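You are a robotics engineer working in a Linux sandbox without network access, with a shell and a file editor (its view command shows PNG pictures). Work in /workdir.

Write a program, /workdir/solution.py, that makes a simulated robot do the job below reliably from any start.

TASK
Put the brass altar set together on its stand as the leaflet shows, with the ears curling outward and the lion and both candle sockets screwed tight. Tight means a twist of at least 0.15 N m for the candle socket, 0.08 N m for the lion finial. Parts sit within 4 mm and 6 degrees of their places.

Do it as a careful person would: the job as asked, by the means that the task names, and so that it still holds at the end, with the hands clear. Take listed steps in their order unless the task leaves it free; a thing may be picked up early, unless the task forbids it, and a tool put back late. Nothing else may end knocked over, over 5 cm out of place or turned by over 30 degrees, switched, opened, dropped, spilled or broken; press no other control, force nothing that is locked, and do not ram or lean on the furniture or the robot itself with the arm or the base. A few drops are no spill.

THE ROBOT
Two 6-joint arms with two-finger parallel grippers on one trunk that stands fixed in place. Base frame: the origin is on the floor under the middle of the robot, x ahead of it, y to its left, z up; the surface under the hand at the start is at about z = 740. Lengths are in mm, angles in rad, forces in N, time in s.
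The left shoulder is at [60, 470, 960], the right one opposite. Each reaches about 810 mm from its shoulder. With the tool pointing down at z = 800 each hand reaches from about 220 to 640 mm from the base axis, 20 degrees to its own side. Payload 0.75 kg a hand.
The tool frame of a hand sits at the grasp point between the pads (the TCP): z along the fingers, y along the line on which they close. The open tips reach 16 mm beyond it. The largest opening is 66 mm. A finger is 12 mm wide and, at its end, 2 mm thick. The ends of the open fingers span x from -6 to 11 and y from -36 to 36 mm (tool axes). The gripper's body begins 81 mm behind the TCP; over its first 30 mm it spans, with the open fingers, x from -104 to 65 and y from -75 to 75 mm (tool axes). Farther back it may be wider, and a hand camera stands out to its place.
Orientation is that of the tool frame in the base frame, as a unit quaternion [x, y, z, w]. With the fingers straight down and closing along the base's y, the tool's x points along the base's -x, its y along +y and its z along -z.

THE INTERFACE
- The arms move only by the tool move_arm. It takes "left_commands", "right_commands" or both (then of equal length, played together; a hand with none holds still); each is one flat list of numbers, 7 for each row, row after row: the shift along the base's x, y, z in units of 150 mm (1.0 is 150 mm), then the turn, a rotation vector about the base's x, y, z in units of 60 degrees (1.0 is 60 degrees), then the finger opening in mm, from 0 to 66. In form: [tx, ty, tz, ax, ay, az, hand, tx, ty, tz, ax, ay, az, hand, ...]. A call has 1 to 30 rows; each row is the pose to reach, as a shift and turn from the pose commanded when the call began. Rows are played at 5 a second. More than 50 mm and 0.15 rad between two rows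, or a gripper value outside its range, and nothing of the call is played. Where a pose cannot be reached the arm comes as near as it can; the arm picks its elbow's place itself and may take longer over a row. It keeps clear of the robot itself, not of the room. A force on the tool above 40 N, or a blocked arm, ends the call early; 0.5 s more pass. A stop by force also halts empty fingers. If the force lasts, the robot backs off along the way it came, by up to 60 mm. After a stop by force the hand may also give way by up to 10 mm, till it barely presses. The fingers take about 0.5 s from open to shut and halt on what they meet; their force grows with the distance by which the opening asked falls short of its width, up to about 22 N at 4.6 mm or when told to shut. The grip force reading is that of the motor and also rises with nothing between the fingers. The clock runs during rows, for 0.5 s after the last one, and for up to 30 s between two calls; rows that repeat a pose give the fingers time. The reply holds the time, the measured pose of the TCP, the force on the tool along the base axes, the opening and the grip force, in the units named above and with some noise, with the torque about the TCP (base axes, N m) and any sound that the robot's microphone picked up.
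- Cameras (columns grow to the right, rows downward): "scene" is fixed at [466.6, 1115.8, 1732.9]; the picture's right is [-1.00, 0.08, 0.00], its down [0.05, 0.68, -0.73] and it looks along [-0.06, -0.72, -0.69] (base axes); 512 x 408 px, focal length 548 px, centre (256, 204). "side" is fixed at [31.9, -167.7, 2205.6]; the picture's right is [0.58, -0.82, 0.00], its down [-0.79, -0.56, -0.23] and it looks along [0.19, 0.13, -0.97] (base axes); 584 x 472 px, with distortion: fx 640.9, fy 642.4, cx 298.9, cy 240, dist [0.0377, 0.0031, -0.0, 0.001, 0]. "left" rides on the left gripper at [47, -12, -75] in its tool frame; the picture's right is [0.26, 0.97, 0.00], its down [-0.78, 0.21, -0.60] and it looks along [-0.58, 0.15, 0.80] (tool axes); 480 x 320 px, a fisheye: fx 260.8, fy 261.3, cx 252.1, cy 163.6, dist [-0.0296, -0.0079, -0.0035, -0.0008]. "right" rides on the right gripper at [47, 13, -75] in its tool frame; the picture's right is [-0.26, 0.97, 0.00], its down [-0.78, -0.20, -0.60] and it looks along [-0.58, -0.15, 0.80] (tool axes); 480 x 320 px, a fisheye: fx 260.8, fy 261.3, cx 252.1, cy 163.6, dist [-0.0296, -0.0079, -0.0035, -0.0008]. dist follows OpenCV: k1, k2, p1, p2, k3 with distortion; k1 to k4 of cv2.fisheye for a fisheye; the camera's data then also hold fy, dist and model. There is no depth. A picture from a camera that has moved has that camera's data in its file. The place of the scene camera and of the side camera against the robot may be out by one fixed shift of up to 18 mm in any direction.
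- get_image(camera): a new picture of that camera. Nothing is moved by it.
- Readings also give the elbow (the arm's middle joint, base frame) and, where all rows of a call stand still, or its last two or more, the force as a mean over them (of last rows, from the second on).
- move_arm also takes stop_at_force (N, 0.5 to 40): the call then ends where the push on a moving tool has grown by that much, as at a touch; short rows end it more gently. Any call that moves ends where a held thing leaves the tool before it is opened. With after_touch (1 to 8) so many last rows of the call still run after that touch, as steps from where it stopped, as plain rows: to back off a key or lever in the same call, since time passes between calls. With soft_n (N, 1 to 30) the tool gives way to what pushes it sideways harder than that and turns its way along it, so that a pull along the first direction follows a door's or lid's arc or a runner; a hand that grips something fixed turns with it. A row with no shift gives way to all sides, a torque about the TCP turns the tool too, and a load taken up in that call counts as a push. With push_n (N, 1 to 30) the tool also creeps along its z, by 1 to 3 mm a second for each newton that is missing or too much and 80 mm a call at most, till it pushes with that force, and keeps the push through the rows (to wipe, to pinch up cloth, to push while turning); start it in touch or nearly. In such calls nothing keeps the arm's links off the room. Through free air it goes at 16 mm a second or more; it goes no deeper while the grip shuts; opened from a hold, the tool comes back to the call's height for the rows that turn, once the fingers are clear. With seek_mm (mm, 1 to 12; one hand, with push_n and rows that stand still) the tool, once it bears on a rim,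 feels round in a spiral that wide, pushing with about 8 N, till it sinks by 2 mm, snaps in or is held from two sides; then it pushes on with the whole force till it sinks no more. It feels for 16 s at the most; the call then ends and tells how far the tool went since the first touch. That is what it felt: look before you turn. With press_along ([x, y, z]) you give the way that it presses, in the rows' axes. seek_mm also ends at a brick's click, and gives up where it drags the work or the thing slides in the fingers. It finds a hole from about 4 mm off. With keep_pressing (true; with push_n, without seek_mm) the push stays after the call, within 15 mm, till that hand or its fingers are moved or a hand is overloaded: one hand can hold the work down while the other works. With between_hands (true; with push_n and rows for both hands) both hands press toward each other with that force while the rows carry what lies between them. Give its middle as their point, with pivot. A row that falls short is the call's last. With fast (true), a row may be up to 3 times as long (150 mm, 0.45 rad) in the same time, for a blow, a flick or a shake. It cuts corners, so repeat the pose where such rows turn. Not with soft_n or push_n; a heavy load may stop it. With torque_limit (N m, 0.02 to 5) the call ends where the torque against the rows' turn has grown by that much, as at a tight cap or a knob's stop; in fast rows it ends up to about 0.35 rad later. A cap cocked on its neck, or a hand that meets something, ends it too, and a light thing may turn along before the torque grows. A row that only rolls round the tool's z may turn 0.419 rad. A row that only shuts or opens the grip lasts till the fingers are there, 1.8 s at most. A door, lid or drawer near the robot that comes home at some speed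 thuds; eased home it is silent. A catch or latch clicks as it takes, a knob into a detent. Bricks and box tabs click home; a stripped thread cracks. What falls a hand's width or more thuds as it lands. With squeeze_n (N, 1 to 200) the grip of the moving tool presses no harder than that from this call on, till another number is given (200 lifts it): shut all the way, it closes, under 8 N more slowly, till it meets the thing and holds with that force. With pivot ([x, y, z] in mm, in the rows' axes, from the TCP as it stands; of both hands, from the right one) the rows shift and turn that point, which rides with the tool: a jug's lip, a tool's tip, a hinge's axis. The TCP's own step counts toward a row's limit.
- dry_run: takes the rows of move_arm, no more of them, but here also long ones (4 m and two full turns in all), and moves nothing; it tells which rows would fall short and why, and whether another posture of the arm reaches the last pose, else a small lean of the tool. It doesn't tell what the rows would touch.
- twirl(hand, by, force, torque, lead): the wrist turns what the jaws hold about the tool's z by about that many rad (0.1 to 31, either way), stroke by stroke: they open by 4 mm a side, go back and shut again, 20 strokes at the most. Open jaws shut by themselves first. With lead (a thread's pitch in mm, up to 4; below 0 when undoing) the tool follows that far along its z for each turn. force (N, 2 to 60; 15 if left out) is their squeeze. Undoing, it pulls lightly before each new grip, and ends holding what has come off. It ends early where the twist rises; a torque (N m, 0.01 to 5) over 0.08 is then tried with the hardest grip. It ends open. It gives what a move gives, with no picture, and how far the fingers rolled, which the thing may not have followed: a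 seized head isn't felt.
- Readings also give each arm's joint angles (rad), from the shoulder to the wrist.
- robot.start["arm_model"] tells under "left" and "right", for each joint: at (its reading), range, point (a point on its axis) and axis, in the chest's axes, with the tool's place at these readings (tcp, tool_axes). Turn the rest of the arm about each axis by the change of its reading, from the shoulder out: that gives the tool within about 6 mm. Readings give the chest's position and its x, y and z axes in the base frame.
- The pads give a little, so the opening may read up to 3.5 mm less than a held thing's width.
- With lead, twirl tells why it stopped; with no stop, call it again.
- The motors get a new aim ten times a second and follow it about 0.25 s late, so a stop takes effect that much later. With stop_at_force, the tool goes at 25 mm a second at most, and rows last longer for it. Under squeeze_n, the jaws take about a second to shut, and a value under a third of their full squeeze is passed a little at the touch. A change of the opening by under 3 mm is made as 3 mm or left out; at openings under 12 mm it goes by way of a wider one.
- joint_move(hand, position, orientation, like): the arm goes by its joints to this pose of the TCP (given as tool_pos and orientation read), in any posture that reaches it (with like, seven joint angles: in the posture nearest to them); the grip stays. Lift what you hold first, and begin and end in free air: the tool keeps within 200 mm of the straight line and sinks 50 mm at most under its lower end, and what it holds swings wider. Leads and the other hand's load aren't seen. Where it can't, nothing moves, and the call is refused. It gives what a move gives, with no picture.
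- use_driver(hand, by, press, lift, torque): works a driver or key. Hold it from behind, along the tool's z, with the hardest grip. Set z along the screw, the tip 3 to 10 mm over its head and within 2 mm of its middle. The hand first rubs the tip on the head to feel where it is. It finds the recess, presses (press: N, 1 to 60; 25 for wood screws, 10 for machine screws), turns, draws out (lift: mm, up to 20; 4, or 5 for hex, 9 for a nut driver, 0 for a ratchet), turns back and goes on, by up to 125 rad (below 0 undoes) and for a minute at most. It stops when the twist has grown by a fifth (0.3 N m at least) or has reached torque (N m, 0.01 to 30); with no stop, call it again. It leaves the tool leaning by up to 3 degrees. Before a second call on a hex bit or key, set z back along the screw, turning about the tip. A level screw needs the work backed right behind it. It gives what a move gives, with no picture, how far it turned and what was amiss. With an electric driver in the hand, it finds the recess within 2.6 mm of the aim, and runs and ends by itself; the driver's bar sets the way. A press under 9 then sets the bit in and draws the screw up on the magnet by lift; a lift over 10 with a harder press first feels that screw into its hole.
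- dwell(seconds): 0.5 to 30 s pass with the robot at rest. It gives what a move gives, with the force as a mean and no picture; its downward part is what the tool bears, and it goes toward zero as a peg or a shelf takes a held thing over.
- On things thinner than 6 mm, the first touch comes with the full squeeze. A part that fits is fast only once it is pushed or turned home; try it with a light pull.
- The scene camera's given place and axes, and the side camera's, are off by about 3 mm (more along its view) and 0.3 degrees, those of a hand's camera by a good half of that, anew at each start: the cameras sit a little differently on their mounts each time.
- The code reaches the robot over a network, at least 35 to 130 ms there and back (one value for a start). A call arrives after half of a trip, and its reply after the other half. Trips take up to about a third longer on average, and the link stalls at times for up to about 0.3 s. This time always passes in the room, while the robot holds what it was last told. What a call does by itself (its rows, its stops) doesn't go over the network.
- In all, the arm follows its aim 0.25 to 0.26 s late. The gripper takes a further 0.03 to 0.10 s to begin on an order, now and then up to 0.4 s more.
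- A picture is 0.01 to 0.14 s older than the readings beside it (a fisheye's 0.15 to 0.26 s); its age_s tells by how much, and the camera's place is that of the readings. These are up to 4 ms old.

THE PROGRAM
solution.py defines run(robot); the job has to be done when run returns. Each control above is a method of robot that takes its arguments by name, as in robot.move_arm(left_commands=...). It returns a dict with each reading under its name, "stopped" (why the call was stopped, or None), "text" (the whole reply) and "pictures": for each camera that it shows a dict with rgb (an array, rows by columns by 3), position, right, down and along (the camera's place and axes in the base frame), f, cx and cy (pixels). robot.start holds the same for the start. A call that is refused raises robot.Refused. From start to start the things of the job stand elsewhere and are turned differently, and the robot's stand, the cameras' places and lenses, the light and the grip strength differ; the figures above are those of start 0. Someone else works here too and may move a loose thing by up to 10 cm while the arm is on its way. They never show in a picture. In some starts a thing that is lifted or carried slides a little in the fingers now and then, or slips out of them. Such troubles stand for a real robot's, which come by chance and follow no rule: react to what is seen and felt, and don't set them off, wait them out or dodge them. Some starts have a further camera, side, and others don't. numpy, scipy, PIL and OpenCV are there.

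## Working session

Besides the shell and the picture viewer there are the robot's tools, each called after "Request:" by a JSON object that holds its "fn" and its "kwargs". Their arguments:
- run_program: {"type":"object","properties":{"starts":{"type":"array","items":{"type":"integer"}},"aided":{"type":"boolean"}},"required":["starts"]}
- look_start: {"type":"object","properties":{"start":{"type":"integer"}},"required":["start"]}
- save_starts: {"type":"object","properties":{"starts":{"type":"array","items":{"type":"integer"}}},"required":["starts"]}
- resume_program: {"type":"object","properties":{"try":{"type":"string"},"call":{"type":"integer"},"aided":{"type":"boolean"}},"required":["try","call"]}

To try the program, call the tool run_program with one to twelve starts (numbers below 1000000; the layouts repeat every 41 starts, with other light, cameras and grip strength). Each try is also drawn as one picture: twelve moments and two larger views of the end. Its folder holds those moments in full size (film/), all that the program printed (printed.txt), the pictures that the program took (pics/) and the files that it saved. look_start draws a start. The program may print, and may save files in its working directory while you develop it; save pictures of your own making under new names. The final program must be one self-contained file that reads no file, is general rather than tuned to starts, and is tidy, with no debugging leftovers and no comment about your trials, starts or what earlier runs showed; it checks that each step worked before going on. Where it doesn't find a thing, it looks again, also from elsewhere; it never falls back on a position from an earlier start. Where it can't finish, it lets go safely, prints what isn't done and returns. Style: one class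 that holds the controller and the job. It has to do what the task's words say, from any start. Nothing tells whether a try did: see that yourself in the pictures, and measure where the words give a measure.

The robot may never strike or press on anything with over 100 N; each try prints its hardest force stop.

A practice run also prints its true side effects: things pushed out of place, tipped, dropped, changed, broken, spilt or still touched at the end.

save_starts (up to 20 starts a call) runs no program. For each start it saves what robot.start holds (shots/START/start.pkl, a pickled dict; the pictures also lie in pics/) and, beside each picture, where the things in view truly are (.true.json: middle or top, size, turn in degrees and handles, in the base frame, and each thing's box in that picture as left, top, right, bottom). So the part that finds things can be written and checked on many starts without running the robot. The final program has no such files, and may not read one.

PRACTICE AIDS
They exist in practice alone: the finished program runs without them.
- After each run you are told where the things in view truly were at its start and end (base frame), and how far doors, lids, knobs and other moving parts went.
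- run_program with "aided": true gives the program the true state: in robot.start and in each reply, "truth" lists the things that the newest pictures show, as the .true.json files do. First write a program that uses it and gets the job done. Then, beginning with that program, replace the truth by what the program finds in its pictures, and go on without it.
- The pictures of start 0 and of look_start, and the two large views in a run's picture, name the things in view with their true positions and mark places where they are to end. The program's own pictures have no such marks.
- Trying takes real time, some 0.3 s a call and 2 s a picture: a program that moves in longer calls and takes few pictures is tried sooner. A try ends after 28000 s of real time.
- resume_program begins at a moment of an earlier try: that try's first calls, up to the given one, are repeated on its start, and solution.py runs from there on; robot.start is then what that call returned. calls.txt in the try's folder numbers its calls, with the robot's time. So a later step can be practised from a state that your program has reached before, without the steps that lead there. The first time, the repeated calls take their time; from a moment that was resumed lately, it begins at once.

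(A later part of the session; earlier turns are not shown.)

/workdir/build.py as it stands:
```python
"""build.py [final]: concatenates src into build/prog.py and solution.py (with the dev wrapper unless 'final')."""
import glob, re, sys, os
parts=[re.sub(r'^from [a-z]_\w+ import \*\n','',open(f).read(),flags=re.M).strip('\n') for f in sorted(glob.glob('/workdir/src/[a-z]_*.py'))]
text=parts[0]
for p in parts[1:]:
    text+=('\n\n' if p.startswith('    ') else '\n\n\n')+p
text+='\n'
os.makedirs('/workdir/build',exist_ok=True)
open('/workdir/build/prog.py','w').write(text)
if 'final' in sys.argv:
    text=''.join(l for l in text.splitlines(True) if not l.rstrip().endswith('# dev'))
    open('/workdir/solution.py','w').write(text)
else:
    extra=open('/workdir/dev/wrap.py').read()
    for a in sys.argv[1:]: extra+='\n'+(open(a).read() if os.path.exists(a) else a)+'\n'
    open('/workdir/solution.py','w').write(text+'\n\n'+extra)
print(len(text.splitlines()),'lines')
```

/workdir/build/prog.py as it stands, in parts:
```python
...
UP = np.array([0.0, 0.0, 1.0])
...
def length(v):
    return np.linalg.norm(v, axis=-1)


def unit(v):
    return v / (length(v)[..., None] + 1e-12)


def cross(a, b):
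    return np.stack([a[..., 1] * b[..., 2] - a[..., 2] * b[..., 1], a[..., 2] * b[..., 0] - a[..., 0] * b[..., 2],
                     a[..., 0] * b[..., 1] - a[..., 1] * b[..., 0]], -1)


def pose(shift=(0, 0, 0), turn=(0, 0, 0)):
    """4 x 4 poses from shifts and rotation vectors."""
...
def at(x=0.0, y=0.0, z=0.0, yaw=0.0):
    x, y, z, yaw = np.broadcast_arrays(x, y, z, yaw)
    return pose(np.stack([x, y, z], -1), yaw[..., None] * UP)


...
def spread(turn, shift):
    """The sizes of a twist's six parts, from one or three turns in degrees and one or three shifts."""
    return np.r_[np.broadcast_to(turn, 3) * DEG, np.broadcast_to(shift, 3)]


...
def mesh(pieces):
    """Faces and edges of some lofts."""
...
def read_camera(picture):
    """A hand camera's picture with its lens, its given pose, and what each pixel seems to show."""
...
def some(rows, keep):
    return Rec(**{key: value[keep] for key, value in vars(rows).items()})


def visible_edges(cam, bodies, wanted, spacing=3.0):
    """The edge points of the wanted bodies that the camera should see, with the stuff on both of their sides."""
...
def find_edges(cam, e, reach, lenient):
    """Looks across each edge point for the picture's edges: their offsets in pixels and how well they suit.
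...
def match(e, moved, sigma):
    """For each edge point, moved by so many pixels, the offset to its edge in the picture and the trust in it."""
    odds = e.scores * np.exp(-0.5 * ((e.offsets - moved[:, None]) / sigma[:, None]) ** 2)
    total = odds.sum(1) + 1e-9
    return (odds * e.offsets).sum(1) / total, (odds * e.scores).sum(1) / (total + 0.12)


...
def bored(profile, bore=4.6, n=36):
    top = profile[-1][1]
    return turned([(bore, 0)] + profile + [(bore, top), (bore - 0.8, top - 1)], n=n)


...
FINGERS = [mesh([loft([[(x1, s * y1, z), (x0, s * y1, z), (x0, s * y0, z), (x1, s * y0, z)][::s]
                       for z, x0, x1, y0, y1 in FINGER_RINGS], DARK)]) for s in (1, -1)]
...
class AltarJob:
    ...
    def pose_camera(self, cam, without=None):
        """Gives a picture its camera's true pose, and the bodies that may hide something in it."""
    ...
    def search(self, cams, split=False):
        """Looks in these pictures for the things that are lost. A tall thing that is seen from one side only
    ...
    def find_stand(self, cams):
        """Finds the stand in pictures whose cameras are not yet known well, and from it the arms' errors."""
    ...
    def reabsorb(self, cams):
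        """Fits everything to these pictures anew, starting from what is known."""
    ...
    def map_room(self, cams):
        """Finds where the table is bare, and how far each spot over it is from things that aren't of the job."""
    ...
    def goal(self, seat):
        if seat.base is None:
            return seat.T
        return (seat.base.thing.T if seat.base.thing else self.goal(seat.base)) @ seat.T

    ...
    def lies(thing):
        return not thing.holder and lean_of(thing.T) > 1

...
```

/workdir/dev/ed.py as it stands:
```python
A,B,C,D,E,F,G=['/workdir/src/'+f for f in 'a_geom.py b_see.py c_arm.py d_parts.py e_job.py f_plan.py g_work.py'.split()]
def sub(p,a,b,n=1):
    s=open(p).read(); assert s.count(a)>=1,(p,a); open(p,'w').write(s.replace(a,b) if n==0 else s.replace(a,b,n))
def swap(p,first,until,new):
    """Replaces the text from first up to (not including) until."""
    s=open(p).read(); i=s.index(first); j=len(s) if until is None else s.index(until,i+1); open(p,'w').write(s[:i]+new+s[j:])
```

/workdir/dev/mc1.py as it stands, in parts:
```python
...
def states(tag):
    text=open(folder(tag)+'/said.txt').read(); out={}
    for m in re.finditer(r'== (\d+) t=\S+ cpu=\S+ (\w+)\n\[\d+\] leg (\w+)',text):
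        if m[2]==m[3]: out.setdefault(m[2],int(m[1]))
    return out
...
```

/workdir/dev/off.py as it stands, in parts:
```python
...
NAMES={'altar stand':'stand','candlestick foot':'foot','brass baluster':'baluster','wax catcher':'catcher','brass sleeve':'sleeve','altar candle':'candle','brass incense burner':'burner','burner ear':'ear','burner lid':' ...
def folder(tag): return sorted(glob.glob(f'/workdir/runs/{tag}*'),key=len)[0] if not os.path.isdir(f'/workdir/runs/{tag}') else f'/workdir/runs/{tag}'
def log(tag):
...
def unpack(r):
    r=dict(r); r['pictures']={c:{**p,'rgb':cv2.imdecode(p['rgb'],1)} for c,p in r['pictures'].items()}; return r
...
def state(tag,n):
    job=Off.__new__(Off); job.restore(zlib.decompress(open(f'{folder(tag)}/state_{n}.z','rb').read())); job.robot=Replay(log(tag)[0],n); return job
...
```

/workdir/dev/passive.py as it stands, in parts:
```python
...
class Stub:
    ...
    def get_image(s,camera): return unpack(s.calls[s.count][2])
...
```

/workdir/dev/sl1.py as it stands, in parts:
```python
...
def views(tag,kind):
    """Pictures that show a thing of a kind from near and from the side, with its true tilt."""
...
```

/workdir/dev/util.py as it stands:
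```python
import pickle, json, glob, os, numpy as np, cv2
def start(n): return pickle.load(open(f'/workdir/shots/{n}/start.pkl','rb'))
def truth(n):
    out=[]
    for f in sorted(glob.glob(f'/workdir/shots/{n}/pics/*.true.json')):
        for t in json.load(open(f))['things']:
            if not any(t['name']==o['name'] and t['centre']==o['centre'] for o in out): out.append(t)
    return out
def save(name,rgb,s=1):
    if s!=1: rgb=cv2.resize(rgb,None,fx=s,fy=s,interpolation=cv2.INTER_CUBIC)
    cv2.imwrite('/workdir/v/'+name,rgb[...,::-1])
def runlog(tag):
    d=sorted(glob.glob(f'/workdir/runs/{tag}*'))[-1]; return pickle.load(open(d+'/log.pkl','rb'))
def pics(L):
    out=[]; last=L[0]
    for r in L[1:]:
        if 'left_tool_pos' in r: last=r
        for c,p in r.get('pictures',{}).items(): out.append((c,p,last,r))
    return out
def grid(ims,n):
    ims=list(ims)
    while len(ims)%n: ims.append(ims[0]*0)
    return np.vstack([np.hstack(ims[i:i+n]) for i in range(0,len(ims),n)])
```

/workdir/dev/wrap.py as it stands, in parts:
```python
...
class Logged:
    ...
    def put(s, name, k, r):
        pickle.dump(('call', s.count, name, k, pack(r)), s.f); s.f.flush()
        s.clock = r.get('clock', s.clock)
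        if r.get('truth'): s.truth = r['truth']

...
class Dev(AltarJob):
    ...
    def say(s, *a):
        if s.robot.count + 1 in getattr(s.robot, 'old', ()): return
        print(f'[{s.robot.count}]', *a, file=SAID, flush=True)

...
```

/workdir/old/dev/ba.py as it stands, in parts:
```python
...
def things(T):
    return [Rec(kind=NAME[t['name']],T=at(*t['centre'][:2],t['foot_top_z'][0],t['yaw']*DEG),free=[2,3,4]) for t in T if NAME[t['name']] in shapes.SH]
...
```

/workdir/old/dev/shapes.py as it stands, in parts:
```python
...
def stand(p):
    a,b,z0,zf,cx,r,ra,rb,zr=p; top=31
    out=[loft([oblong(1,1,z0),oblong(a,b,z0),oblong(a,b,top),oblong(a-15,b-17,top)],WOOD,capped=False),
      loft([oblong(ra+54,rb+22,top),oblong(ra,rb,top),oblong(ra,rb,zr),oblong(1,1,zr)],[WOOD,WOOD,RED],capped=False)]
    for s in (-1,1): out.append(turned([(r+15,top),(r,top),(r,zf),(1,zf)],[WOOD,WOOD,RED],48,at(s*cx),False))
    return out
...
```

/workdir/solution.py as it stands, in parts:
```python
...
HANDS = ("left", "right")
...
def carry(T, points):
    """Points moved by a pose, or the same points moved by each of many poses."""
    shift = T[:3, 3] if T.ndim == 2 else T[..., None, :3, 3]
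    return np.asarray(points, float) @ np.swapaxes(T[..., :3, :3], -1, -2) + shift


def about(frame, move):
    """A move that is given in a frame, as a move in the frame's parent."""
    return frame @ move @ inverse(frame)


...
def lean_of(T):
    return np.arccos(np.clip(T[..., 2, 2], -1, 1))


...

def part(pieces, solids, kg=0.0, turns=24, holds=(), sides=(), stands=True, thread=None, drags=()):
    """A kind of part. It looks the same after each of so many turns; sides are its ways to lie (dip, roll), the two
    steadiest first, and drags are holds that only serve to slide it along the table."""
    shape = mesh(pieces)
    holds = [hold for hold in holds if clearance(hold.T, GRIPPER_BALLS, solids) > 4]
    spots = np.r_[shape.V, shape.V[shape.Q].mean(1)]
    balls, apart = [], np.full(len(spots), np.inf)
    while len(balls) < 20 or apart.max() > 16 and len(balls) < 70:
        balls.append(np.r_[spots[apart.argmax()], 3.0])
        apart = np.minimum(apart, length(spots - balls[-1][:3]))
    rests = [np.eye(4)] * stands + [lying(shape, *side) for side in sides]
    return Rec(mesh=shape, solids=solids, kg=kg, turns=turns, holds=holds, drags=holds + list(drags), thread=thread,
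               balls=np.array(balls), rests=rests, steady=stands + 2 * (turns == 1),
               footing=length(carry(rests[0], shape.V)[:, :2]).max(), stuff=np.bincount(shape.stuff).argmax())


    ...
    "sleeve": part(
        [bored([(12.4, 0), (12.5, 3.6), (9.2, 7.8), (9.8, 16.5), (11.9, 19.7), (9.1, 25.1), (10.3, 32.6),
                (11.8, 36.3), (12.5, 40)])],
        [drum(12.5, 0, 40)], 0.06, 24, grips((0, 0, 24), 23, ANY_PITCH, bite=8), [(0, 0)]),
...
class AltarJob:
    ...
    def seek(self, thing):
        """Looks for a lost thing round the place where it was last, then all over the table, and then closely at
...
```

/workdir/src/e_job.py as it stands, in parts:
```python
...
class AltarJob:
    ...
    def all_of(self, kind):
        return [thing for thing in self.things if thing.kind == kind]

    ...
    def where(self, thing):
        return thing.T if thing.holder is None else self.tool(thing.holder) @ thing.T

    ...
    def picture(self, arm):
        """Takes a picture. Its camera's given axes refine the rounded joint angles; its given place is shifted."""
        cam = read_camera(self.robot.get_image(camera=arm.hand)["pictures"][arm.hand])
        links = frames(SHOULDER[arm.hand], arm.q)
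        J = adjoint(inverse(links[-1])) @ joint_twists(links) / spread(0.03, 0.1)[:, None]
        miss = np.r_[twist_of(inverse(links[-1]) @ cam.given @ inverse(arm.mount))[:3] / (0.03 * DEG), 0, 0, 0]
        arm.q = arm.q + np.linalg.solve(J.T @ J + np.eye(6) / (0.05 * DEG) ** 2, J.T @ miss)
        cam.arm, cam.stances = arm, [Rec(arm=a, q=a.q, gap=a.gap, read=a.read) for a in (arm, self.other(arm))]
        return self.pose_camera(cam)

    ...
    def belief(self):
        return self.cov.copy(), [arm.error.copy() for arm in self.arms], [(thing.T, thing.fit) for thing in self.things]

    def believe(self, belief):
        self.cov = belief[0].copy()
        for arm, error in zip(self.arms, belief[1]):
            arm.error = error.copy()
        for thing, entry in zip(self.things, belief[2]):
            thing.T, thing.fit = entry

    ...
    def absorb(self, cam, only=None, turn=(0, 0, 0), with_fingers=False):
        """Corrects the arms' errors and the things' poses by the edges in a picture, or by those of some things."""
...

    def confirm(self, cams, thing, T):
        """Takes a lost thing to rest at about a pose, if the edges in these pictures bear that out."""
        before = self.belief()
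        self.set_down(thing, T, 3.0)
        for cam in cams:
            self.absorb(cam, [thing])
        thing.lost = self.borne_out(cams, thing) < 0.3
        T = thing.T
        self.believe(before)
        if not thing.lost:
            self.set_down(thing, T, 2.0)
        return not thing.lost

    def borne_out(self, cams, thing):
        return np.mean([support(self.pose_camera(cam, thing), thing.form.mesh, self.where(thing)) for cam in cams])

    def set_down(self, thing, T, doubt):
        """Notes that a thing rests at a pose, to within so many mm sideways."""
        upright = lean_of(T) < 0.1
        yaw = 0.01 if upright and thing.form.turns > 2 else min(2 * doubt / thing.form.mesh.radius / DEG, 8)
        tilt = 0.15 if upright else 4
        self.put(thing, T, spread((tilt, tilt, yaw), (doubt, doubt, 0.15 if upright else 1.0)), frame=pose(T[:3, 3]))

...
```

View /workdir/v/a.png

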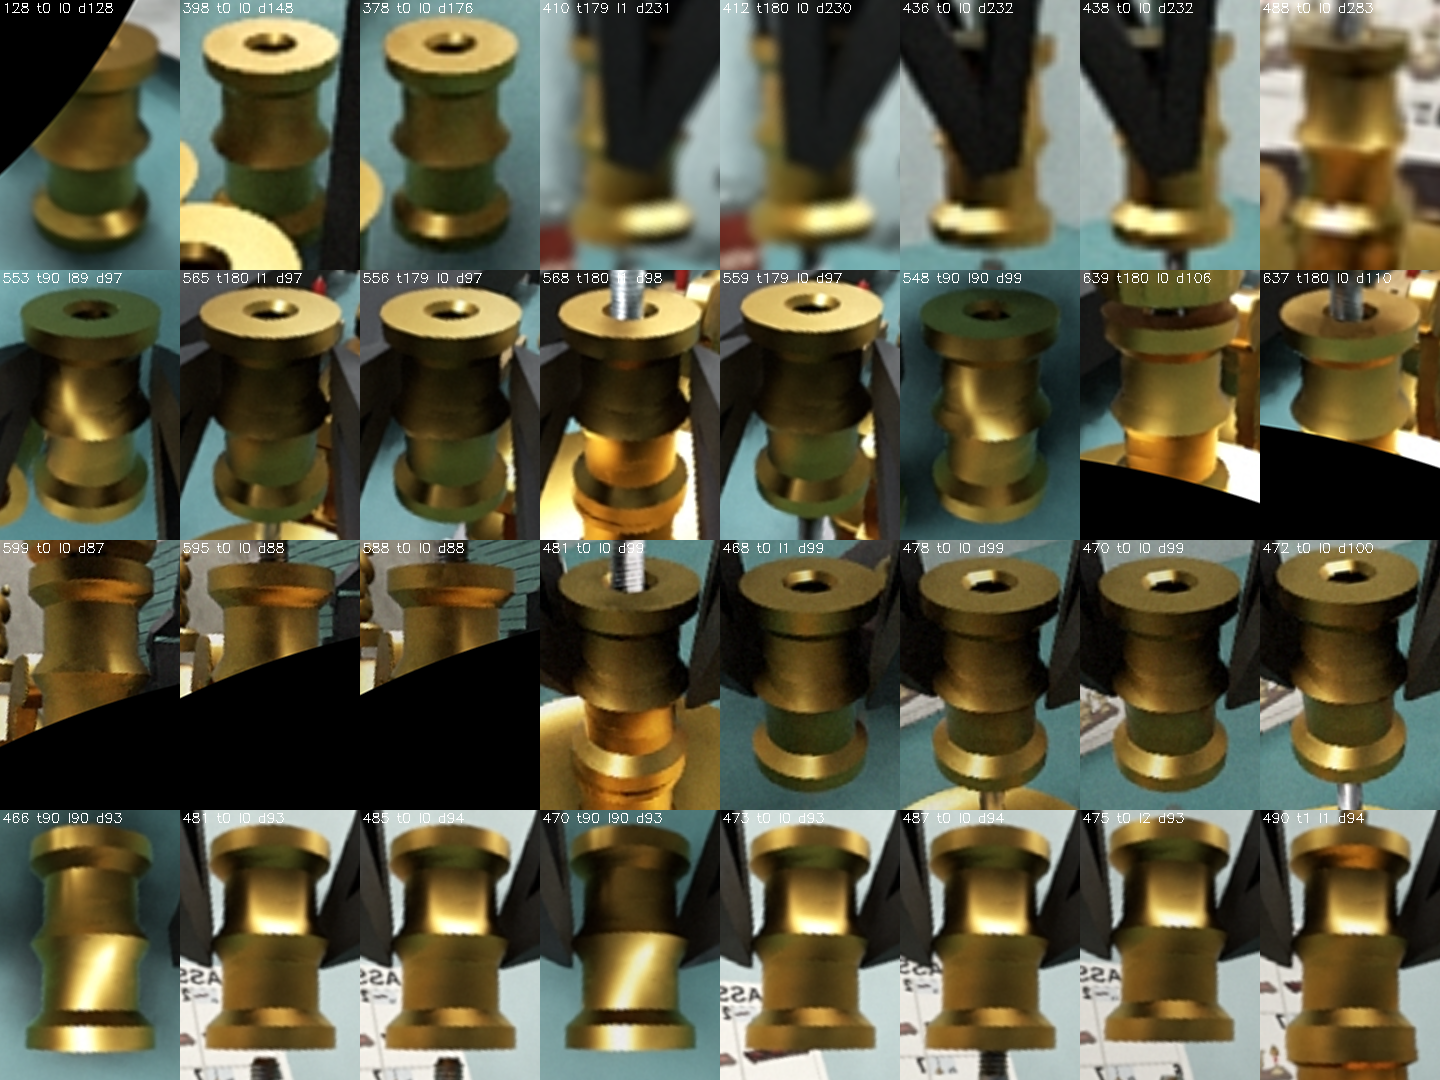

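```bash
cd /workdir/dev; export OMP_NUM_THREADS=1; cat > sl2.py <<'E'
"""Fits the sleeve's profile to close pictures, in its true frame (flipped where the truth says 180)."""
from sl1 import *
from scipy.optimize import minimize
def prof(p): return [(p[0],0),(p[0],p[1]),(p[2],p[3]),(p[2],p[4]),(p[5],p[6]),(p[7],p[8]),(p[7],p[9]),(p[10],p[11]),(p[10],40)]
p0=np.array([12.5,4,9.5,7,16,12,20,9.5,24,33,12.5,36.])
def data(tags,tilts):
    D=[]
    for tag in tags:
        calls,seen,out=views(tag,'sleeve')
        for n,a,d,c,tilt,held,fit,lean in out:
            if d<150 and c<.62 and fit and abs(tilt-tilts)<3 and lean<5:
                cam=read_camera(list(unpack(calls[n][2])['pictures'].values())[0]); F=list(zip(FINGERS*2,seen[n][2]))
                D.append((cam,a,F))
    return D
def solve(D):
    p=p0.copy(); A=[a.copy() for _,a,_ in D]
    for it in range(4):
        m=mesh([bored(prof(p),n=48)]); H=np.diag(np.full(12,1/1.5**2)); g=H@(p0-p); keep=[]
        for k,(cam,_,F) in enumerate(D):
            e=visible_edges(cam,[(m,A[k])]+F,[0],1.0)
            if e is None: continue
            e=some(e,length(e.x[:,:2])>6); find_edges(cam,e,3,0.5); off,w=match(e,np.zeros(len(e.x)),np.full(len(e.x),1.2)); r=off*e.size
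            P=np.array(prof(p)); rad=unit(e.x*[1,1,0]); rz=np.c_[length(e.x[:,:2]),e.x[:,2]]
            seg=P[1:]-P[:-1]; t=np.clip(((rz[:,None]-P[:-1])*seg).sum(-1)/(seg**2).sum(-1),0,1); dist=length(rz[:,None]-P[:-1]-t[...,None]*seg); i=dist.argmin(1); t=t[np.arange(len(i)),i][:,None]
            J=[]
            for j in range(12):
                q=p.copy(); q[j]+=1; dP=np.array(prof(q))-P; dd=dP[i]*(1-t)+dP[i+1]*t
                J.append(((rad*dd[:,:1]+UP*dd[:,1:])*e.normal).sum(1))
            J=np.array(J).T; K=np.c_[cross(e.x-[0,0,20],e.normal)[:,:2],e.normal]; W=w/0.3**2/4
            S=np.linalg.inv(K.T*W@K+np.diag([1/.02**2]*2+[1,1,1])); B=J.T*W@K
            H+=J.T*W@J-B@S@B.T; g+=J.T*W@r-B@S@(K.T*W@r); keep.append((k,S,B,K.T*W@r))
        dp=np.linalg.solve(H,g); p+=dp
        for k,S,B,b in keep:
            x=S@(b-B.T@dp); A[k]=A[k]@at(z=20)@pose(x[2:],(x[0],x[1],0))@at(z=-20)
    return p
tags=[f'039_start{s}' for s in (103,104,106,107,108,109,110)]
for tilt in (0,180):
    D=data(tags,tilt); p=solve(D); print(tilt,len(D),[(round(float(a),1),round(float(b),1)) for a,b in prof(p)])
E
python sl2.py; python sl1.py candle 039_start104 039_start110 039_start108; grep -A14 "found candle" ../runs/039_start104/said.txt | cut -c1-130; grep -A8 "found candle" ../runs/039_start110/said.txt | cut -c1-130
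```

```text
0 38 [(12.4, 0.0), (12.4, 3.8), (9.3, 7.1), (9.3, 15.8), (11.7, 19.9), (9.4, 24.2), (9.4, 32.9), (12.3, 36.2), (12.3, 40.0)]
180 9 [(12.4, 0.0), (12.4, 4.1), (9.4, 7.2), (9.4, 16.6), (11.8, 20.1), (9.4, 24.4), (9.4, 33.3), (12.4, 36.0), (12.4, 40.0)]
[639] found candle [ 457.85 -385.33  747.37] lean 89
== 639 t=1281 cpu=122 candle
[639] leg candle right cost 0.19 pitch 15.0 width 16 
[641] near candle 0.93 0.72 moved [-0.   -0.08 -0.    0.53 -0.03  0.  ]
[643] at 0.97 0.51 off [ 0.07 -0.09  0.03 -1.05 -0.79  0.3 ]
[646] gap 14.7 of 16 moved [-0.16 -0.   -0.33]
[648] held 0.81 in hand [-0.79 -0.67 -0.36  0.67 -1.07  0.73] gap 14.7
[654] shifted candle 0.69 0.98 [-0.28 -0.03 -3.21  0.17  0.63 -0.26]
[654] view 0.93 0.98 232.0 cos 0.25 changed [-0.05 -0.03  0.09]
[656] hover [ 0.17 -0.8   2.71] lean 0.6
[658] lowered off [-0.06 -0.18 12.9 ] lean 0.4 press 0.0 F [6.88 7.03 4.22] proof 0.68
[661] lowered off [-0.11 -0.06 12.72] lean 0.2 press 4.0 F [-0.52 -0.79  4.31] proof 0.74
[663] lowered off [-0.47 -0.19  9.92] lean 0.3 press 8.0 F [-0.06 -0.88  6.45] proof 0.8
[665] lowered off [-0.57 -0.24  5.83] lean 0.5 press 8.0 F [2.13 2.03 7.67] proof 0.77
[667] lowered off [-0.76 -0.36  1.25] lean 0.6 press 8.0 F [4.44 4.95 9.01] proof 0.76
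[592] found candle [372.91  14.19 746.76] lean 89
== 592 t=1228 cpu=119 candle
[592] leg candle right cost 0.67 pitch 45.0 width 16 
[594] near candle 1.28 0.69 moved [ 0.04  0.02  0.   -0.21  0.12  0.02]
[596] at 1.06 0.47 off [ 0.27 -0.03  0.08 -0.99  0.66 -0.  ]
[598] gap 14.8 of 16 moved [ 0.31 -0.2  -0.3 ]
[600] held 1.04 in hand [-0.1   1.38  0.4  -1.29 -0.23  1.14] gap 14.8
[608] view 1.03 0.59 236.0 cos 0.08 changed [-0.68 -0.66 -0.5 ]
[610] hover [-0.95  0.07  3.59] lean 0.6
```

View /workdir/v/a.png

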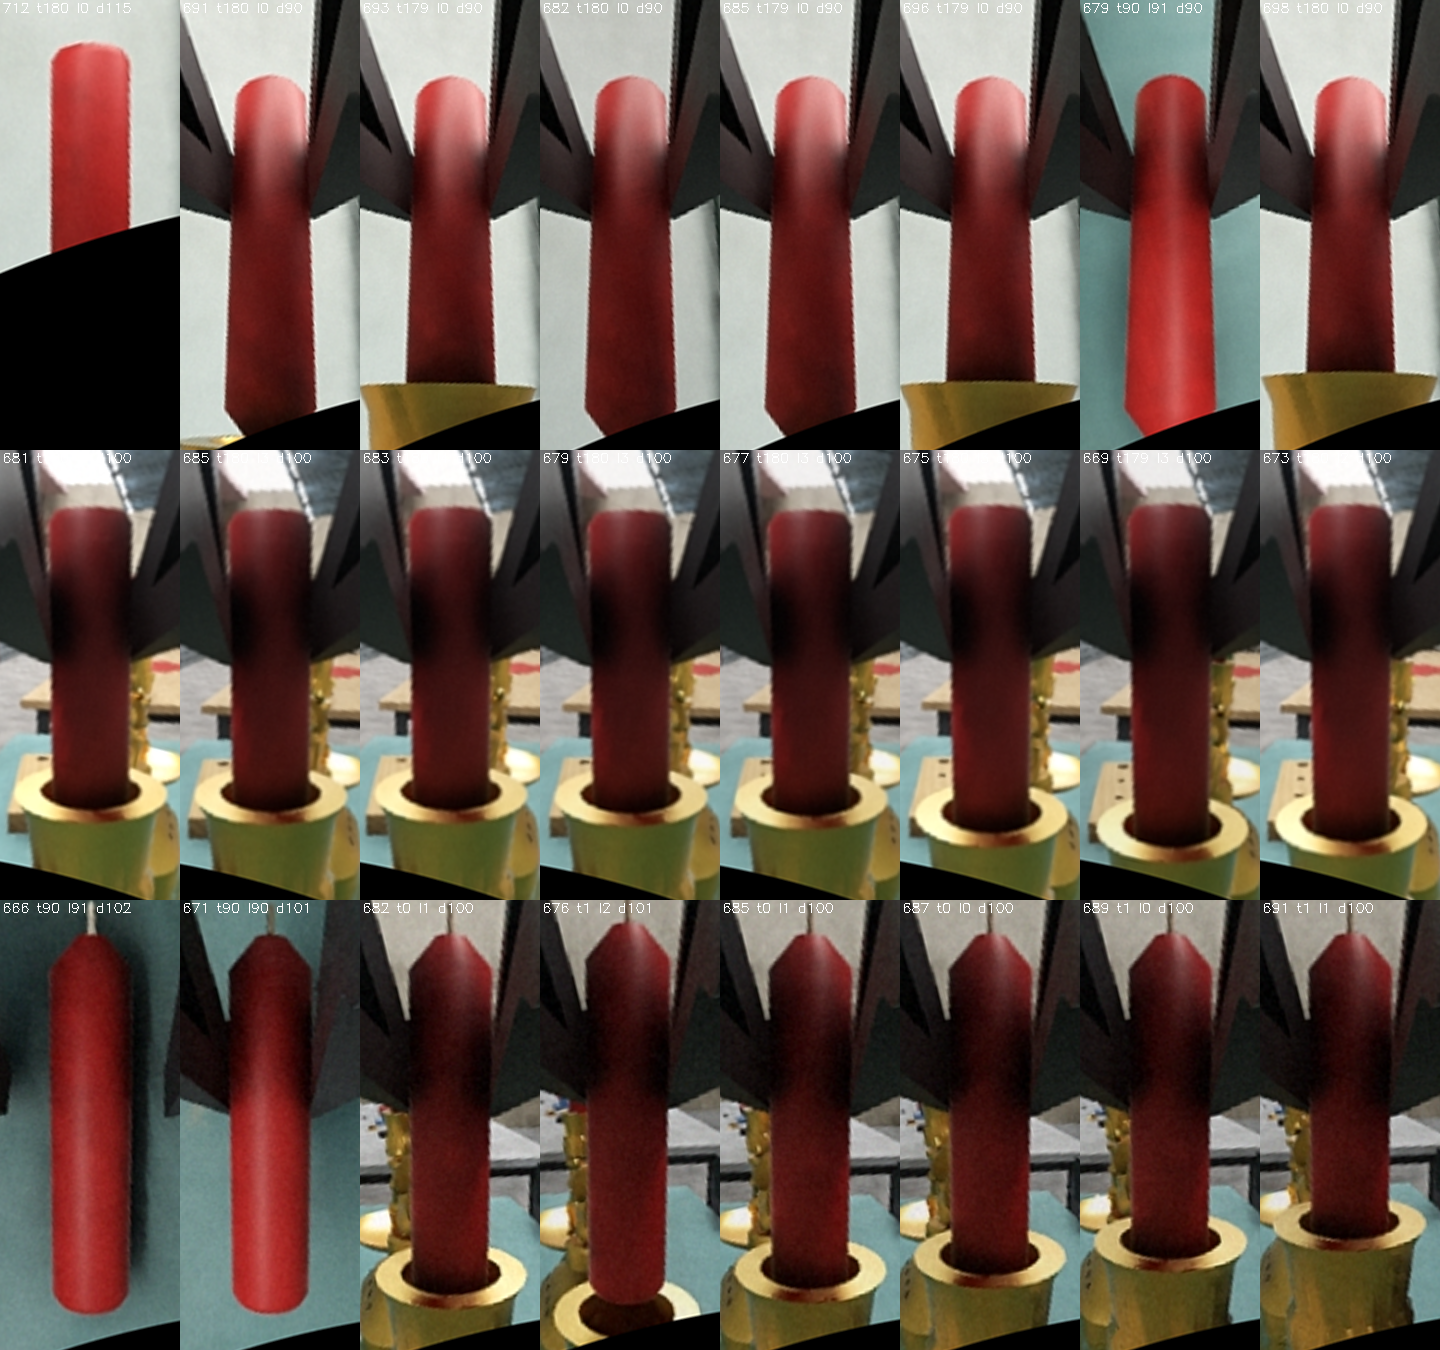

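```bash
cd /workdir/dev; export OMP_NUM_THREADS=1; sed -n 228,252p ../src/e_job.py; python - <<'E'
from ed import *
sub(D,'''        [bored([(12.4, 0), (12.5, 3.6), (9.2, 7.8), (9.8, 16.5), (11.9, 19.7), (9.1, 25.1), (10.3, 32.6),
                (11.8, 36.3), (12.5, 40)])],''','''        [bored([(12.4, 0), (12.4, 3.9), (9.4, 7.1), (9.4, 15.9), (11.8, 20), (9.4, 24.1), (9.4, 32.9), (12.4, 36.1),
                (12.4, 40)])],''')
swap(E,'    def confirm(','    def borne_out(','''    def fit_anew(self, cams, thing, T):
        """How well the edges in these pictures would bear out a thing that rests at about a pose, and just where."""
        before, lost = self.belief(), thing.lost
        self.set_down(thing, T, 3.0)
        for cam in cams:
            self.absorb(cam, [thing])
        proof, T = self.borne_out(cams, thing), thing.T
        self.believe(before)
        thing.lost = lost
        return proof, T

    def confirm(self, cams, thing, T):
        """Takes a lost thing to rest at about a pose, if these pictures bear that out."""
        proof, T = max((self.fit_anew(cams, thing, T) for T in either_way(thing.form, T)), key=lambda fit: fit[0])
        if proof >= 0.3:
            self.set_down(thing, T, 2.0)
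        return not thing.lost

''')
sub(D,'def part(','''def either_way(form, T):
    """A pose and, for a round part that lies, the one in which it points the other way."""
    return [T] + [about(pose(carry(T, form.mesh.middle)), at(yaw=np.pi)) @ T] * int(form.turns > 2 and lean_of(T) > 1)


def part(''')
E
cd ..; python build.py "WALL=20000"; cp old/solution038.py solution.py; cd dev; cat > fl1.py <<'E'
"""Replays seeks and picks of lying round parts: the proofs of both directions."""
from off import *
class Done(Exception): pass
def run(tag):
    text=open(folder(tag)+'/said.txt').read(); marks=[(m.start(),int(m[1])) for m in re.finditer(r'== (\d+)',text)]
    calls,seen=log(tag)
    for m in re.finditer(r'\[(\d+)\] found (candle|socket|baluster|foot) \[([^\]]+)\] lean (\d+)',text):
        if int(m[4])<60: continue
        kind,n=m[2],int(m[1]); job=state(tag,n); job.say=lambda *a:None; spot=np.array(m[3].split(),float)
        thing=min(job.all_of(kind),key=lambda t:length(t.T[:3,3]-spot)); first=max(k for p,k in marks if p<m.start())
        tr=[t for k in range(n,first,-1) for t in calls[k][2].get('truth') or [] if NAMES[t['name']]==kind and t['tilt']>60]
        out=[]
        for start in [first]+[k for p,k in marks if p>m.start() and re.match(r'.*\n\[\d+\] leg '+kind,text[p:])][:3]:
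            j=state(tag,start); j.say=lambda *a:None; th=j.things[[t is thing for t in job.things].index(True)]
            if start==first:
                real=j.confirm
                def confirm(cams,t,T):
                    if t is th:
                        W=either_way(t.form,T); 
                        if len(W)>1 and length(carry(T,t.form.mesh.middle)-carry(thing.T,t.form.mesh.middle))<15:
                            W=W[::1 if T[:3,2]@thing.T[:3,2]>0 else -1]; out.append(f'seek{len(cams)} '+'/'.join(f'{j.fit_anew(cams,t,w)[0]:.2f}' for w in W))
                    return real(cams,t,T)
                j.confirm=confirm
                try: j.seek(th)
                except Exception as e: out.append('ERR '+repr(e)[:30])
            elif j.lies(th):
                for k in [k for k in range(start+1,start+9) if calls[k][0]=='get_image'][:2]:
                    hand=seen[k][0]; arm=j.arms[HANDS.index(hand)]; j.robot.count=k-1; cam=j.picture(arm)
                    if length(cam.T[:3,3]-th.T[:3,3])<230: out.append(f'pic{k} '+'/'.join(f'{j.fit_anew([cam],th,w)[0]:.2f}' for w in either_way(th.form,th.T)))
        print(tag[-3:],kind,n,*out,sep=' | ',flush=True)
for tag in sys.argv[1:]: run(tag)
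E
(python fl1.py 039_start103 039_start104 039_start106 039_start107 > /tmp/f0.txt 2>&1 & python fl1.py 039_start108 039_start109 039_start110 > /tmp/f1.txt 2>&1; wait); cat /tmp/f0.txt /tmp/f1.txt | sort -k3,3
```

```text
    def put(self, thing, T, doubt, holder=None, frame=None):
        """Sets a thing's pose, in the base frame or in a tool's, and the doubt of it in a frame."""
        frame = pose(carry(T, thing.form.mesh.middle * UP)) if frame is None else frame
        A = adjoint(inverse(T) @ frame) * doubt
        self.cov[thing.span], self.cov[:, thing.span] = 0, 0
        self.cov[np.ix_(thing.span, thing.span)] = A @ A.T + 1e-12 * np.eye(6)
        thing.T, thing.holder, thing.lost, thing.missed = T, holder, False, 0

    def loosen(self, things, doubt, frame=None):
        """Allows that some things have moved a little as one, in a frame or about the foot of the first."""
        frame = pose(things[0].T[:3, 3]) if frame is None else frame
        A = np.concatenate([adjoint(inverse(thing.T) @ frame) * doubt for thing in things])
        span = np.concatenate([thing.span for thing in things])
        self.cov[np.ix_(span, span)] += A @ A.T

    def belief(self):
        return self.cov.copy(), [arm.error.copy() for arm in self.arms], [(thing.T, thing.fit) for thing in self.things]

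    def believe(self, belief):
        self.cov = belief[0].copy()
        for arm, error in zip(self.arms, belief[1]):
            arm.error = error.copy()
        for thing, entry in zip(self.things, belief[2]):
            thing.T, thing.fit = entry

2282 lines
103 | baluster | 265 | seek1 1.03/0.13
104 | baluster | 341 | seek3 1.04/0.10 | pic400 0.00/0.00 | pic402 0.00/0.00
106 | baluster | 318 | seek3 1.08/-0.02
107 | baluster | 363 | seek3 1.03/-0.06
108 | baluster | 329 | seek3 1.13/-0.21
109 | baluster | 364 | seek3 1.15/-0.02
110 | baluster | 300 | seek2 1.11/-0.02
103 | candle | 545 | seek3 1.29/1.20 | pic602 -0.02/-0.18 | pic604 0.01/0.02
104 | candle | 639 | seek3 1.11/1.21
106 | candle | 615 | seek3 1.11/0.98
107 | candle | 666 | seek3 1.14/0.97
107 | candle | 734 | seek3 1.14/0.94 | pic763 0.04/-0.04 | pic766 0.58/0.54
108 | candle | 626 | seek1 1.07/0.93
109 | candle | 630 | seek3 1.18/1.03
110 | candle | 592 | seek3 1.15/1.25 | pic649 0.36/0.29 | pic651 -0.02/0.03
103 | socket | 471 | seek3 1.02/0.61
106 | socket | 535 | seek3 0.87/0.53
107 | socket | 592 | seek3 0.93/0.68
108 | socket | 549 | seek3 0.85/0.61
109 | socket | 59 | seek3 0.62/0.51
110 | socket | 515 | seek3 0.81/0.57
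```

```bash
cd /workdir; tail -2 runs/038_start98/printed.txt | cut -c1-200; cat > dev/fresh.py <<'E'
class Dev(Dev):
    def __init__(s, robot):
        pics = {h: robot.get_image(camera=h) for h in HANDS}
        robot.start = {**pics['right'], 'pictures': {h: pics[h]['pictures'][h] for h in HANDS}}
        super().__init__(robot)

    def study(s, cams):
        s.say('stand', s.find_stand(cams), s.stand.T[:3, 3])
        for seat in s.seats[:7]:
            thing = next(t for t in s.all_of(seat.kind) if t.lost)
            s.put(thing, s.goal(seat), spread(1, 2))
            thing.seat, seat.thing, seat.done = seat, thing, True
        s.search(cams); s.reabsorb(cams); s.search(cams); s.search(cams, split=True)
        s.map_room([s.pose_camera(cam) for cam in cams])
        s.say([(t.kind, t.lost or t.T[:3, 3].round().tolist()) for t in s.things])

    def step(s):
        if all(seat.done for seat in s.seats[:9]): raise TimeoutError
        super().step()
E
python build.py "WALL=3000" dev/fresh.py
```

```text
Setback: no hand can bring the baluster to its place.
Not done: baluster, catcher, catcher, sleeve, sleeve, socket, socket, candle, candle.
2282 lines
```

Request:
{"fn": "resume_program", "kwargs": {"try": "038_start98", "call": 550, "aided": true}}

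```text
start 98: the program crashed; ended at 1197 s after 2 calls; force stops 0; side effects: none; picture: runs/040_start98/film.png
truly, at the start (base frame, mm): altar stand middle [425.0, 22.0, 755.0], turned 90.0 degrees; candlestick foot middle [442.0, 467.0, 822.0], turned 29.0 degrees; brass baluster middle [239.0, 227.0, 763.0], turned -111.0 degrees; wax catcher middle [284.0, 370.0, 753.0], turned -61.0 degrees; brass sleeve middle [452.0, 258.0, 760.0], turned -27.0 degrees; altar candle middle [240.0, -198.0, 781.0], turned -96.0 degrees; candlestick foot middle [516.0, -254.0, 822.0], turned -98.0 degrees; brass baluster middle [496.0, -400.0, 763.0], turned -83.0 degrees; wax catcher middle [376.0, -425.0, 753.0], turned -124.0 degrees; brass sleeve middle [222.0, 11.0, 760.0], turned 81.0 degrees; altar candle middle [222.0, -357.0, 781.0], turned -96.0 degrees; brass incense burner middle [622.0, 315.0, 791.0], turned -164.0 degrees; burner ear middle [233.0, -257.0, 787.0], turned -96.0 degrees; burner ear middle [227.0, -313.0, 787.0], turned -96.0 degrees; burner lid middle [370.0, -275.0, 761.0], turned 174.0 degrees; candle socket middle [436.0, 308.0, 756.0], turned 16.0 degrees
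truly, at the end (base frame, mm): altar stand middle [425.0, 22.0, 755.0], turned 90.0 degrees; candlestick foot middle [426.0, 160.0, 846.0], turned -32.0 degrees; brass baluster middle [190.0, 214.0, 758.0], turned -70.0 degrees; wax catcher middle [284.0, 370.0, 753.0], turned -61.0 degrees; brass sleeve middle [452.0, 258.0, 760.0], turned -27.0 degrees; altar candle middle [240.0, -198.0, 781.0], turned -96.0 degrees; candlestick foot middle [425.0, -114.0, 846.0], turned -57.0 degrees; brass baluster middle [426.0, -113.0, 829.0], turned 37.0 degrees; wax catcher middle [376.0, -425.0, 753.0], turned -124.0 degrees; brass sleeve middle [222.0, 11.0, 760.0], turned 81.0 degrees; altar candle middle [222.0, -357.0, 781.0], turned -96.0 degrees; brass incense burner middle [425.0, 23.0, 815.0], turned 90.0 degrees; burner ear middle [425.0, 95.0, 865.0], turned 90.0 degrees; burner ear middle [424.0, -48.0, 865.0], turned -90.0 degrees; burner lid middle [424.0, 23.0, 881.0], turned -93.0 degrees; candle socket middle [436.0, 308.0, 756.0], turned 16.0 degrees
Traceback (most recent call last):
  File "solution.py", line 2402, in run
    job = Dev(robot)
  File "solution.py", line 2416, in __init__
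    super().__init__(robot)
    ~~~~~~~~~~~~~~~~^^^^^^^
  File "solution.py", line 754, in __init__
    self.note(robot.start)
    ~~~~~~~~~^^^^^^^^^^^^^
  File "solution.py", line 767, in note
    q = np.array(reply[arm.hand + "_joint angles"])[JOINTS] * SENSE[arm.hand]
                 ~~~~~^^^^^^^^^^^^^^^^^^^^^^^^^^^^
KeyError: 'left_joint angles'
```

```bash
cd /workdir; python - <<'E'
p='dev/fresh.py'; s=open(p).read()
s=s.replace("{**pics['right'], 'pictures'","{**robot.start, 'pictures'")
s=s.replace("for seat in s.seats[:7]:","for seat in s.seats[:7] + [min(s.seats[7:9], key=lambda seat: s.goal(seat)[1, 3])]:")
open(p,'w').write(s)
E
python build.py "WALL=3000" dev/fresh.py
```

```text
2282 lines
```

Request:
{"fn": "resume_program", "kwargs": {"try": "038_start98", "call": 550, "aided": true}}

```text
start 98: the program ran to its end; ended at 1427 s after 113 calls; force stops 0; side effects: none; picture: runs/041_start98/film.png
truly, at the start (base frame, mm): altar stand middle [425.0, 22.0, 755.0], turned 90.0 degrees; candlestick foot middle [442.0, 467.0, 822.0], turned 29.0 degrees; brass baluster middle [239.0, 227.0, 763.0], turned -111.0 degrees; wax catcher middle [284.0, 370.0, 753.0], turned -61.0 degrees; brass sleeve middle [452.0, 258.0, 760.0], turned -27.0 degrees; altar candle middle [240.0, -198.0, 781.0], turned -96.0 degrees; candlestick foot middle [516.0, -254.0, 822.0], turned -98.0 degrees; brass baluster middle [496.0, -400.0, 763.0], turned -83.0 degrees; wax catcher middle [376.0, -425.0, 753.0], turned -124.0 degrees; brass sleeve middle [222.0, 11.0, 760.0], turned 81.0 degrees; altar candle middle [222.0, -357.0, 781.0], turned -96.0 degrees; brass incense burner middle [622.0, 315.0, 791.0], turned -164.0 degrees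; burner ear middle [233.0, -257.0, 787.0], turned -96.0 degrees; burner ear middle [227.0, -313.0, 787.0], turned -96.0 degrees; burner lid middle [370.0, -275.0, 761.0], turned 174.0 degrees; candle socket middle [436.0, 308.0, 756.0], turned 16.0 degrees
truly, at the end (base frame, mm): altar stand middle [425.0, 22.0, 755.0], turned 90.0 degrees; candlestick foot middle [426.0, 160.0, 846.0], turned -32.0 degrees; brass baluster middle [426.0, 160.0, 829.0], turned -67.0 degrees; wax catcher middle [284.0, 370.0, 753.0], turned -61.0 degrees; brass sleeve middle [452.0, 258.0, 760.0], turned -27.0 degrees; altar candle middle [240.0, -198.0, 781.0], turned -96.0 degrees; candlestick foot middle [425.0, -114.0, 846.0], turned -57.0 degrees; brass baluster middle [426.0, -113.0, 829.0], turned 37.0 degrees; wax catcher middle [376.0, -425.0, 753.0], turned -124.0 degrees; brass sleeve middle [222.0, 11.0, 760.0], turned 81.0 degrees; altar candle middle [222.0, -357.0, 781.0], turned -96.0 degrees; brass incense burner middle [425.0, 23.0, 815.0], turned 90.0 degrees; burner ear middle [425.0, 95.0, 865.0], turned 90.0 degrees; burner ear middle [424.0, -48.0, 865.0], turned -90.0 degrees; burner lid middle [425.0, 23.0, 881.0], turned -93.0 degrees; candle socket middle [436.0, 308.0, 756.0], turned 16.0 degrees
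Setback: the fingers missed the baluster.
Setback: the baluster is no longer where it was.
Setback: the left hand was stopped short.
Traceback (most recent call last):
  File "solution.py", line 2404, in run
    job.work()
    ~~~~~~~~^^
  File "solution.py", line 2272, in work
    self.attempt(self.step)
    ~~~~~~~~~~~~^^^^^^^^^^^
  File "solution.py", line 2254, in attempt
    action()
    ~~~~~~^^
  File "solution.py", line 2429, in step
    if all(seat.done for seat in s.seats[:9]): raise TimeoutError
                                               ^^^^^^^^^^^^^^^^^^
TimeoutError

wall 291 in calls 273
```

```bash
cd /workdir; cp old/solution038.py solution.py; cut -c1-150 runs/041_start98/said.txt | sed 's/  */ /g' | head -70; cd dev; export OMP_NUM_THREADS=1; python - <<'E'
from off import *
calls,seen=log('041_start98'); last=None
for n in sorted(calls):
    for t in calls[n][2].get('truth') or []:
        if t['name']=='brass baluster' and t['centre'][1]>50:
            k=(t['centre'],t['tilt'])
            if k!=last and n<80: print(n,k,end='; ')
            last=k
E
```

```text
[40] stand False [428.76 18.07 739.99]
[40] [('stand', [429.0, 18.0, 740.0]), ('rack', [233.0, -281.0, 740.0]), ('burner', [428.0, 19.0, 764.0]), ('ear', [429.0, 80.0, 823.0]), ('ear', [427
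== 40 t=1260 cpu=10 baluster
[40] leg baluster left cost 0.79 pitch 30.0 width 25 
[44] near baluster 0.16 0.65 moved [-0.01 0.01 0. -1.7 0.1 0.04]
[46] at 0.16 0.69 off [-0.03 -0.08 -0.11 0.53 -0.34 -0.26]
[47] gap 0.0 of 25 moved [-3.64 2.86 -5.92]
[47] SETBACK the fingers missed the baluster
== 49 t=1289 cpu=11 baluster
[49] leg baluster left cost 1.46 pitch 45.0 width 25 
[51] near baluster 0.01 -0.01 moved [ 0. -0.01 -0. -0.36 0.03 0. ]
[51] lost baluster [198. 212.55 740.14]
[51] SETBACK the baluster is no longer where it was
== 51 t=1292 cpu=11 baluster
[57] found baluster [213.57 226.74 763.02] lean 103
== 57 t=1309 cpu=12 baluster
[57] leg baluster left cost 8.95 pitch 153.0 width 52 relay
[60] near baluster 0.55 0.6 moved [-0.39 4.25 -0.16 -0.39 -0.44 0.93]
[62] stopped: , approached as far as the arm can: row 6 (row 6: the arm would meet the robot's body; sho
[62] SETBACK the left hand was stopped short
== 63 t=1325 cpu=13 baluster
[63] leg baluster left cost 9.48 pitch 139.0 width 52 relay
[65] near baluster 0.45 0.74 moved [-0.77 -2.27 -0.06 0.03 0.05 -0.69]
[67] at 0.44 0.5 off [-0.51 -0.1 0.19 0.64 -0.16 0.26]
[68] gap 37.9 of 52 moved [-0.55 0.29 0.78]
[70] held 0.62 in hand [-0.87 5.66 -0.51 -2.5 -3.11 -1.58] gap 37.8
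[78] hover [-0.34 -0.38 2.44] lean 107.0
[80] lowered off [ 0.83 -0.91 -0.55] lean 106.3 press 0.0 F [-5.42 2.27 4.59] proof 0.6
[83] left off [ 1.21 -2.72 -0.31 1.25 -0.02 0.01] proof 0.99
== 83 t=1362 cpu=15 baluster
[83] leg baluster left cost 1.1 pitch 60.0 width 41 
[86] near baluster 0.91 0.78 moved [-0.28 -0.13 0.17 0.29 0.33 0.74]
[88] at 0.5 0.63 off [-0.15 0.15 -0.01 -0.17 0.09 0.38]
[89] gap 38.2 of 41 moved [ 0.23 -0.28 0.86]
[91] held 0.64 in hand [-0.05 0.07 0.1 -0.71 -0.2 0.31] gap 38.2
[98] view 0.95 0.45 190.0 cos 0.05 changed [-0.35 -0.48 -0.77]
[100] hover [-0.85 -0.46 1.97] lean 0.2
[102] hover [-0.14 0.99 0.81] lean 0.4
[104] hover [-0.39 0.41 1.78] lean 0.1
[106] lowered off [ 0.8 0.86 114.06] lean 0.3 press 0.0 F [ 1.1 -0.59 0.94] proof 0.93
[109] lowered off [ 1.19 -0.35 0.97] lean 0.5 press 0.0 F [-7.73 4.49 4.27] proof 0.86
[112] left off [ 0.03 0.13 -0.03 -0.6 0.97 0.4 ] proof 0.85
== 113 t=1427 cpu=19 end
0 ([190.0, 214.0, 758.0], 104); 47 ([188.0, 219.0, 758.0], 105); 48 ([187.0, 225.0, 758.0], 104); 68 ([187.0, 228.0, 758.0], 105); 69 ([213.0, 228.0, 808.0], 109); 71 ([361.0, 331.0, 803.0], 153); 72 ([495.0, 338.0, 782.0], 106); 73 ([494.0, 336.0, 778.0], 106); 75 ([496.0, 336.0, 765.0], 107); 77 ([495.0, 337.0, 761.0], 107); 79 ([497.0, 336.0, 758.0], 107); 
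```

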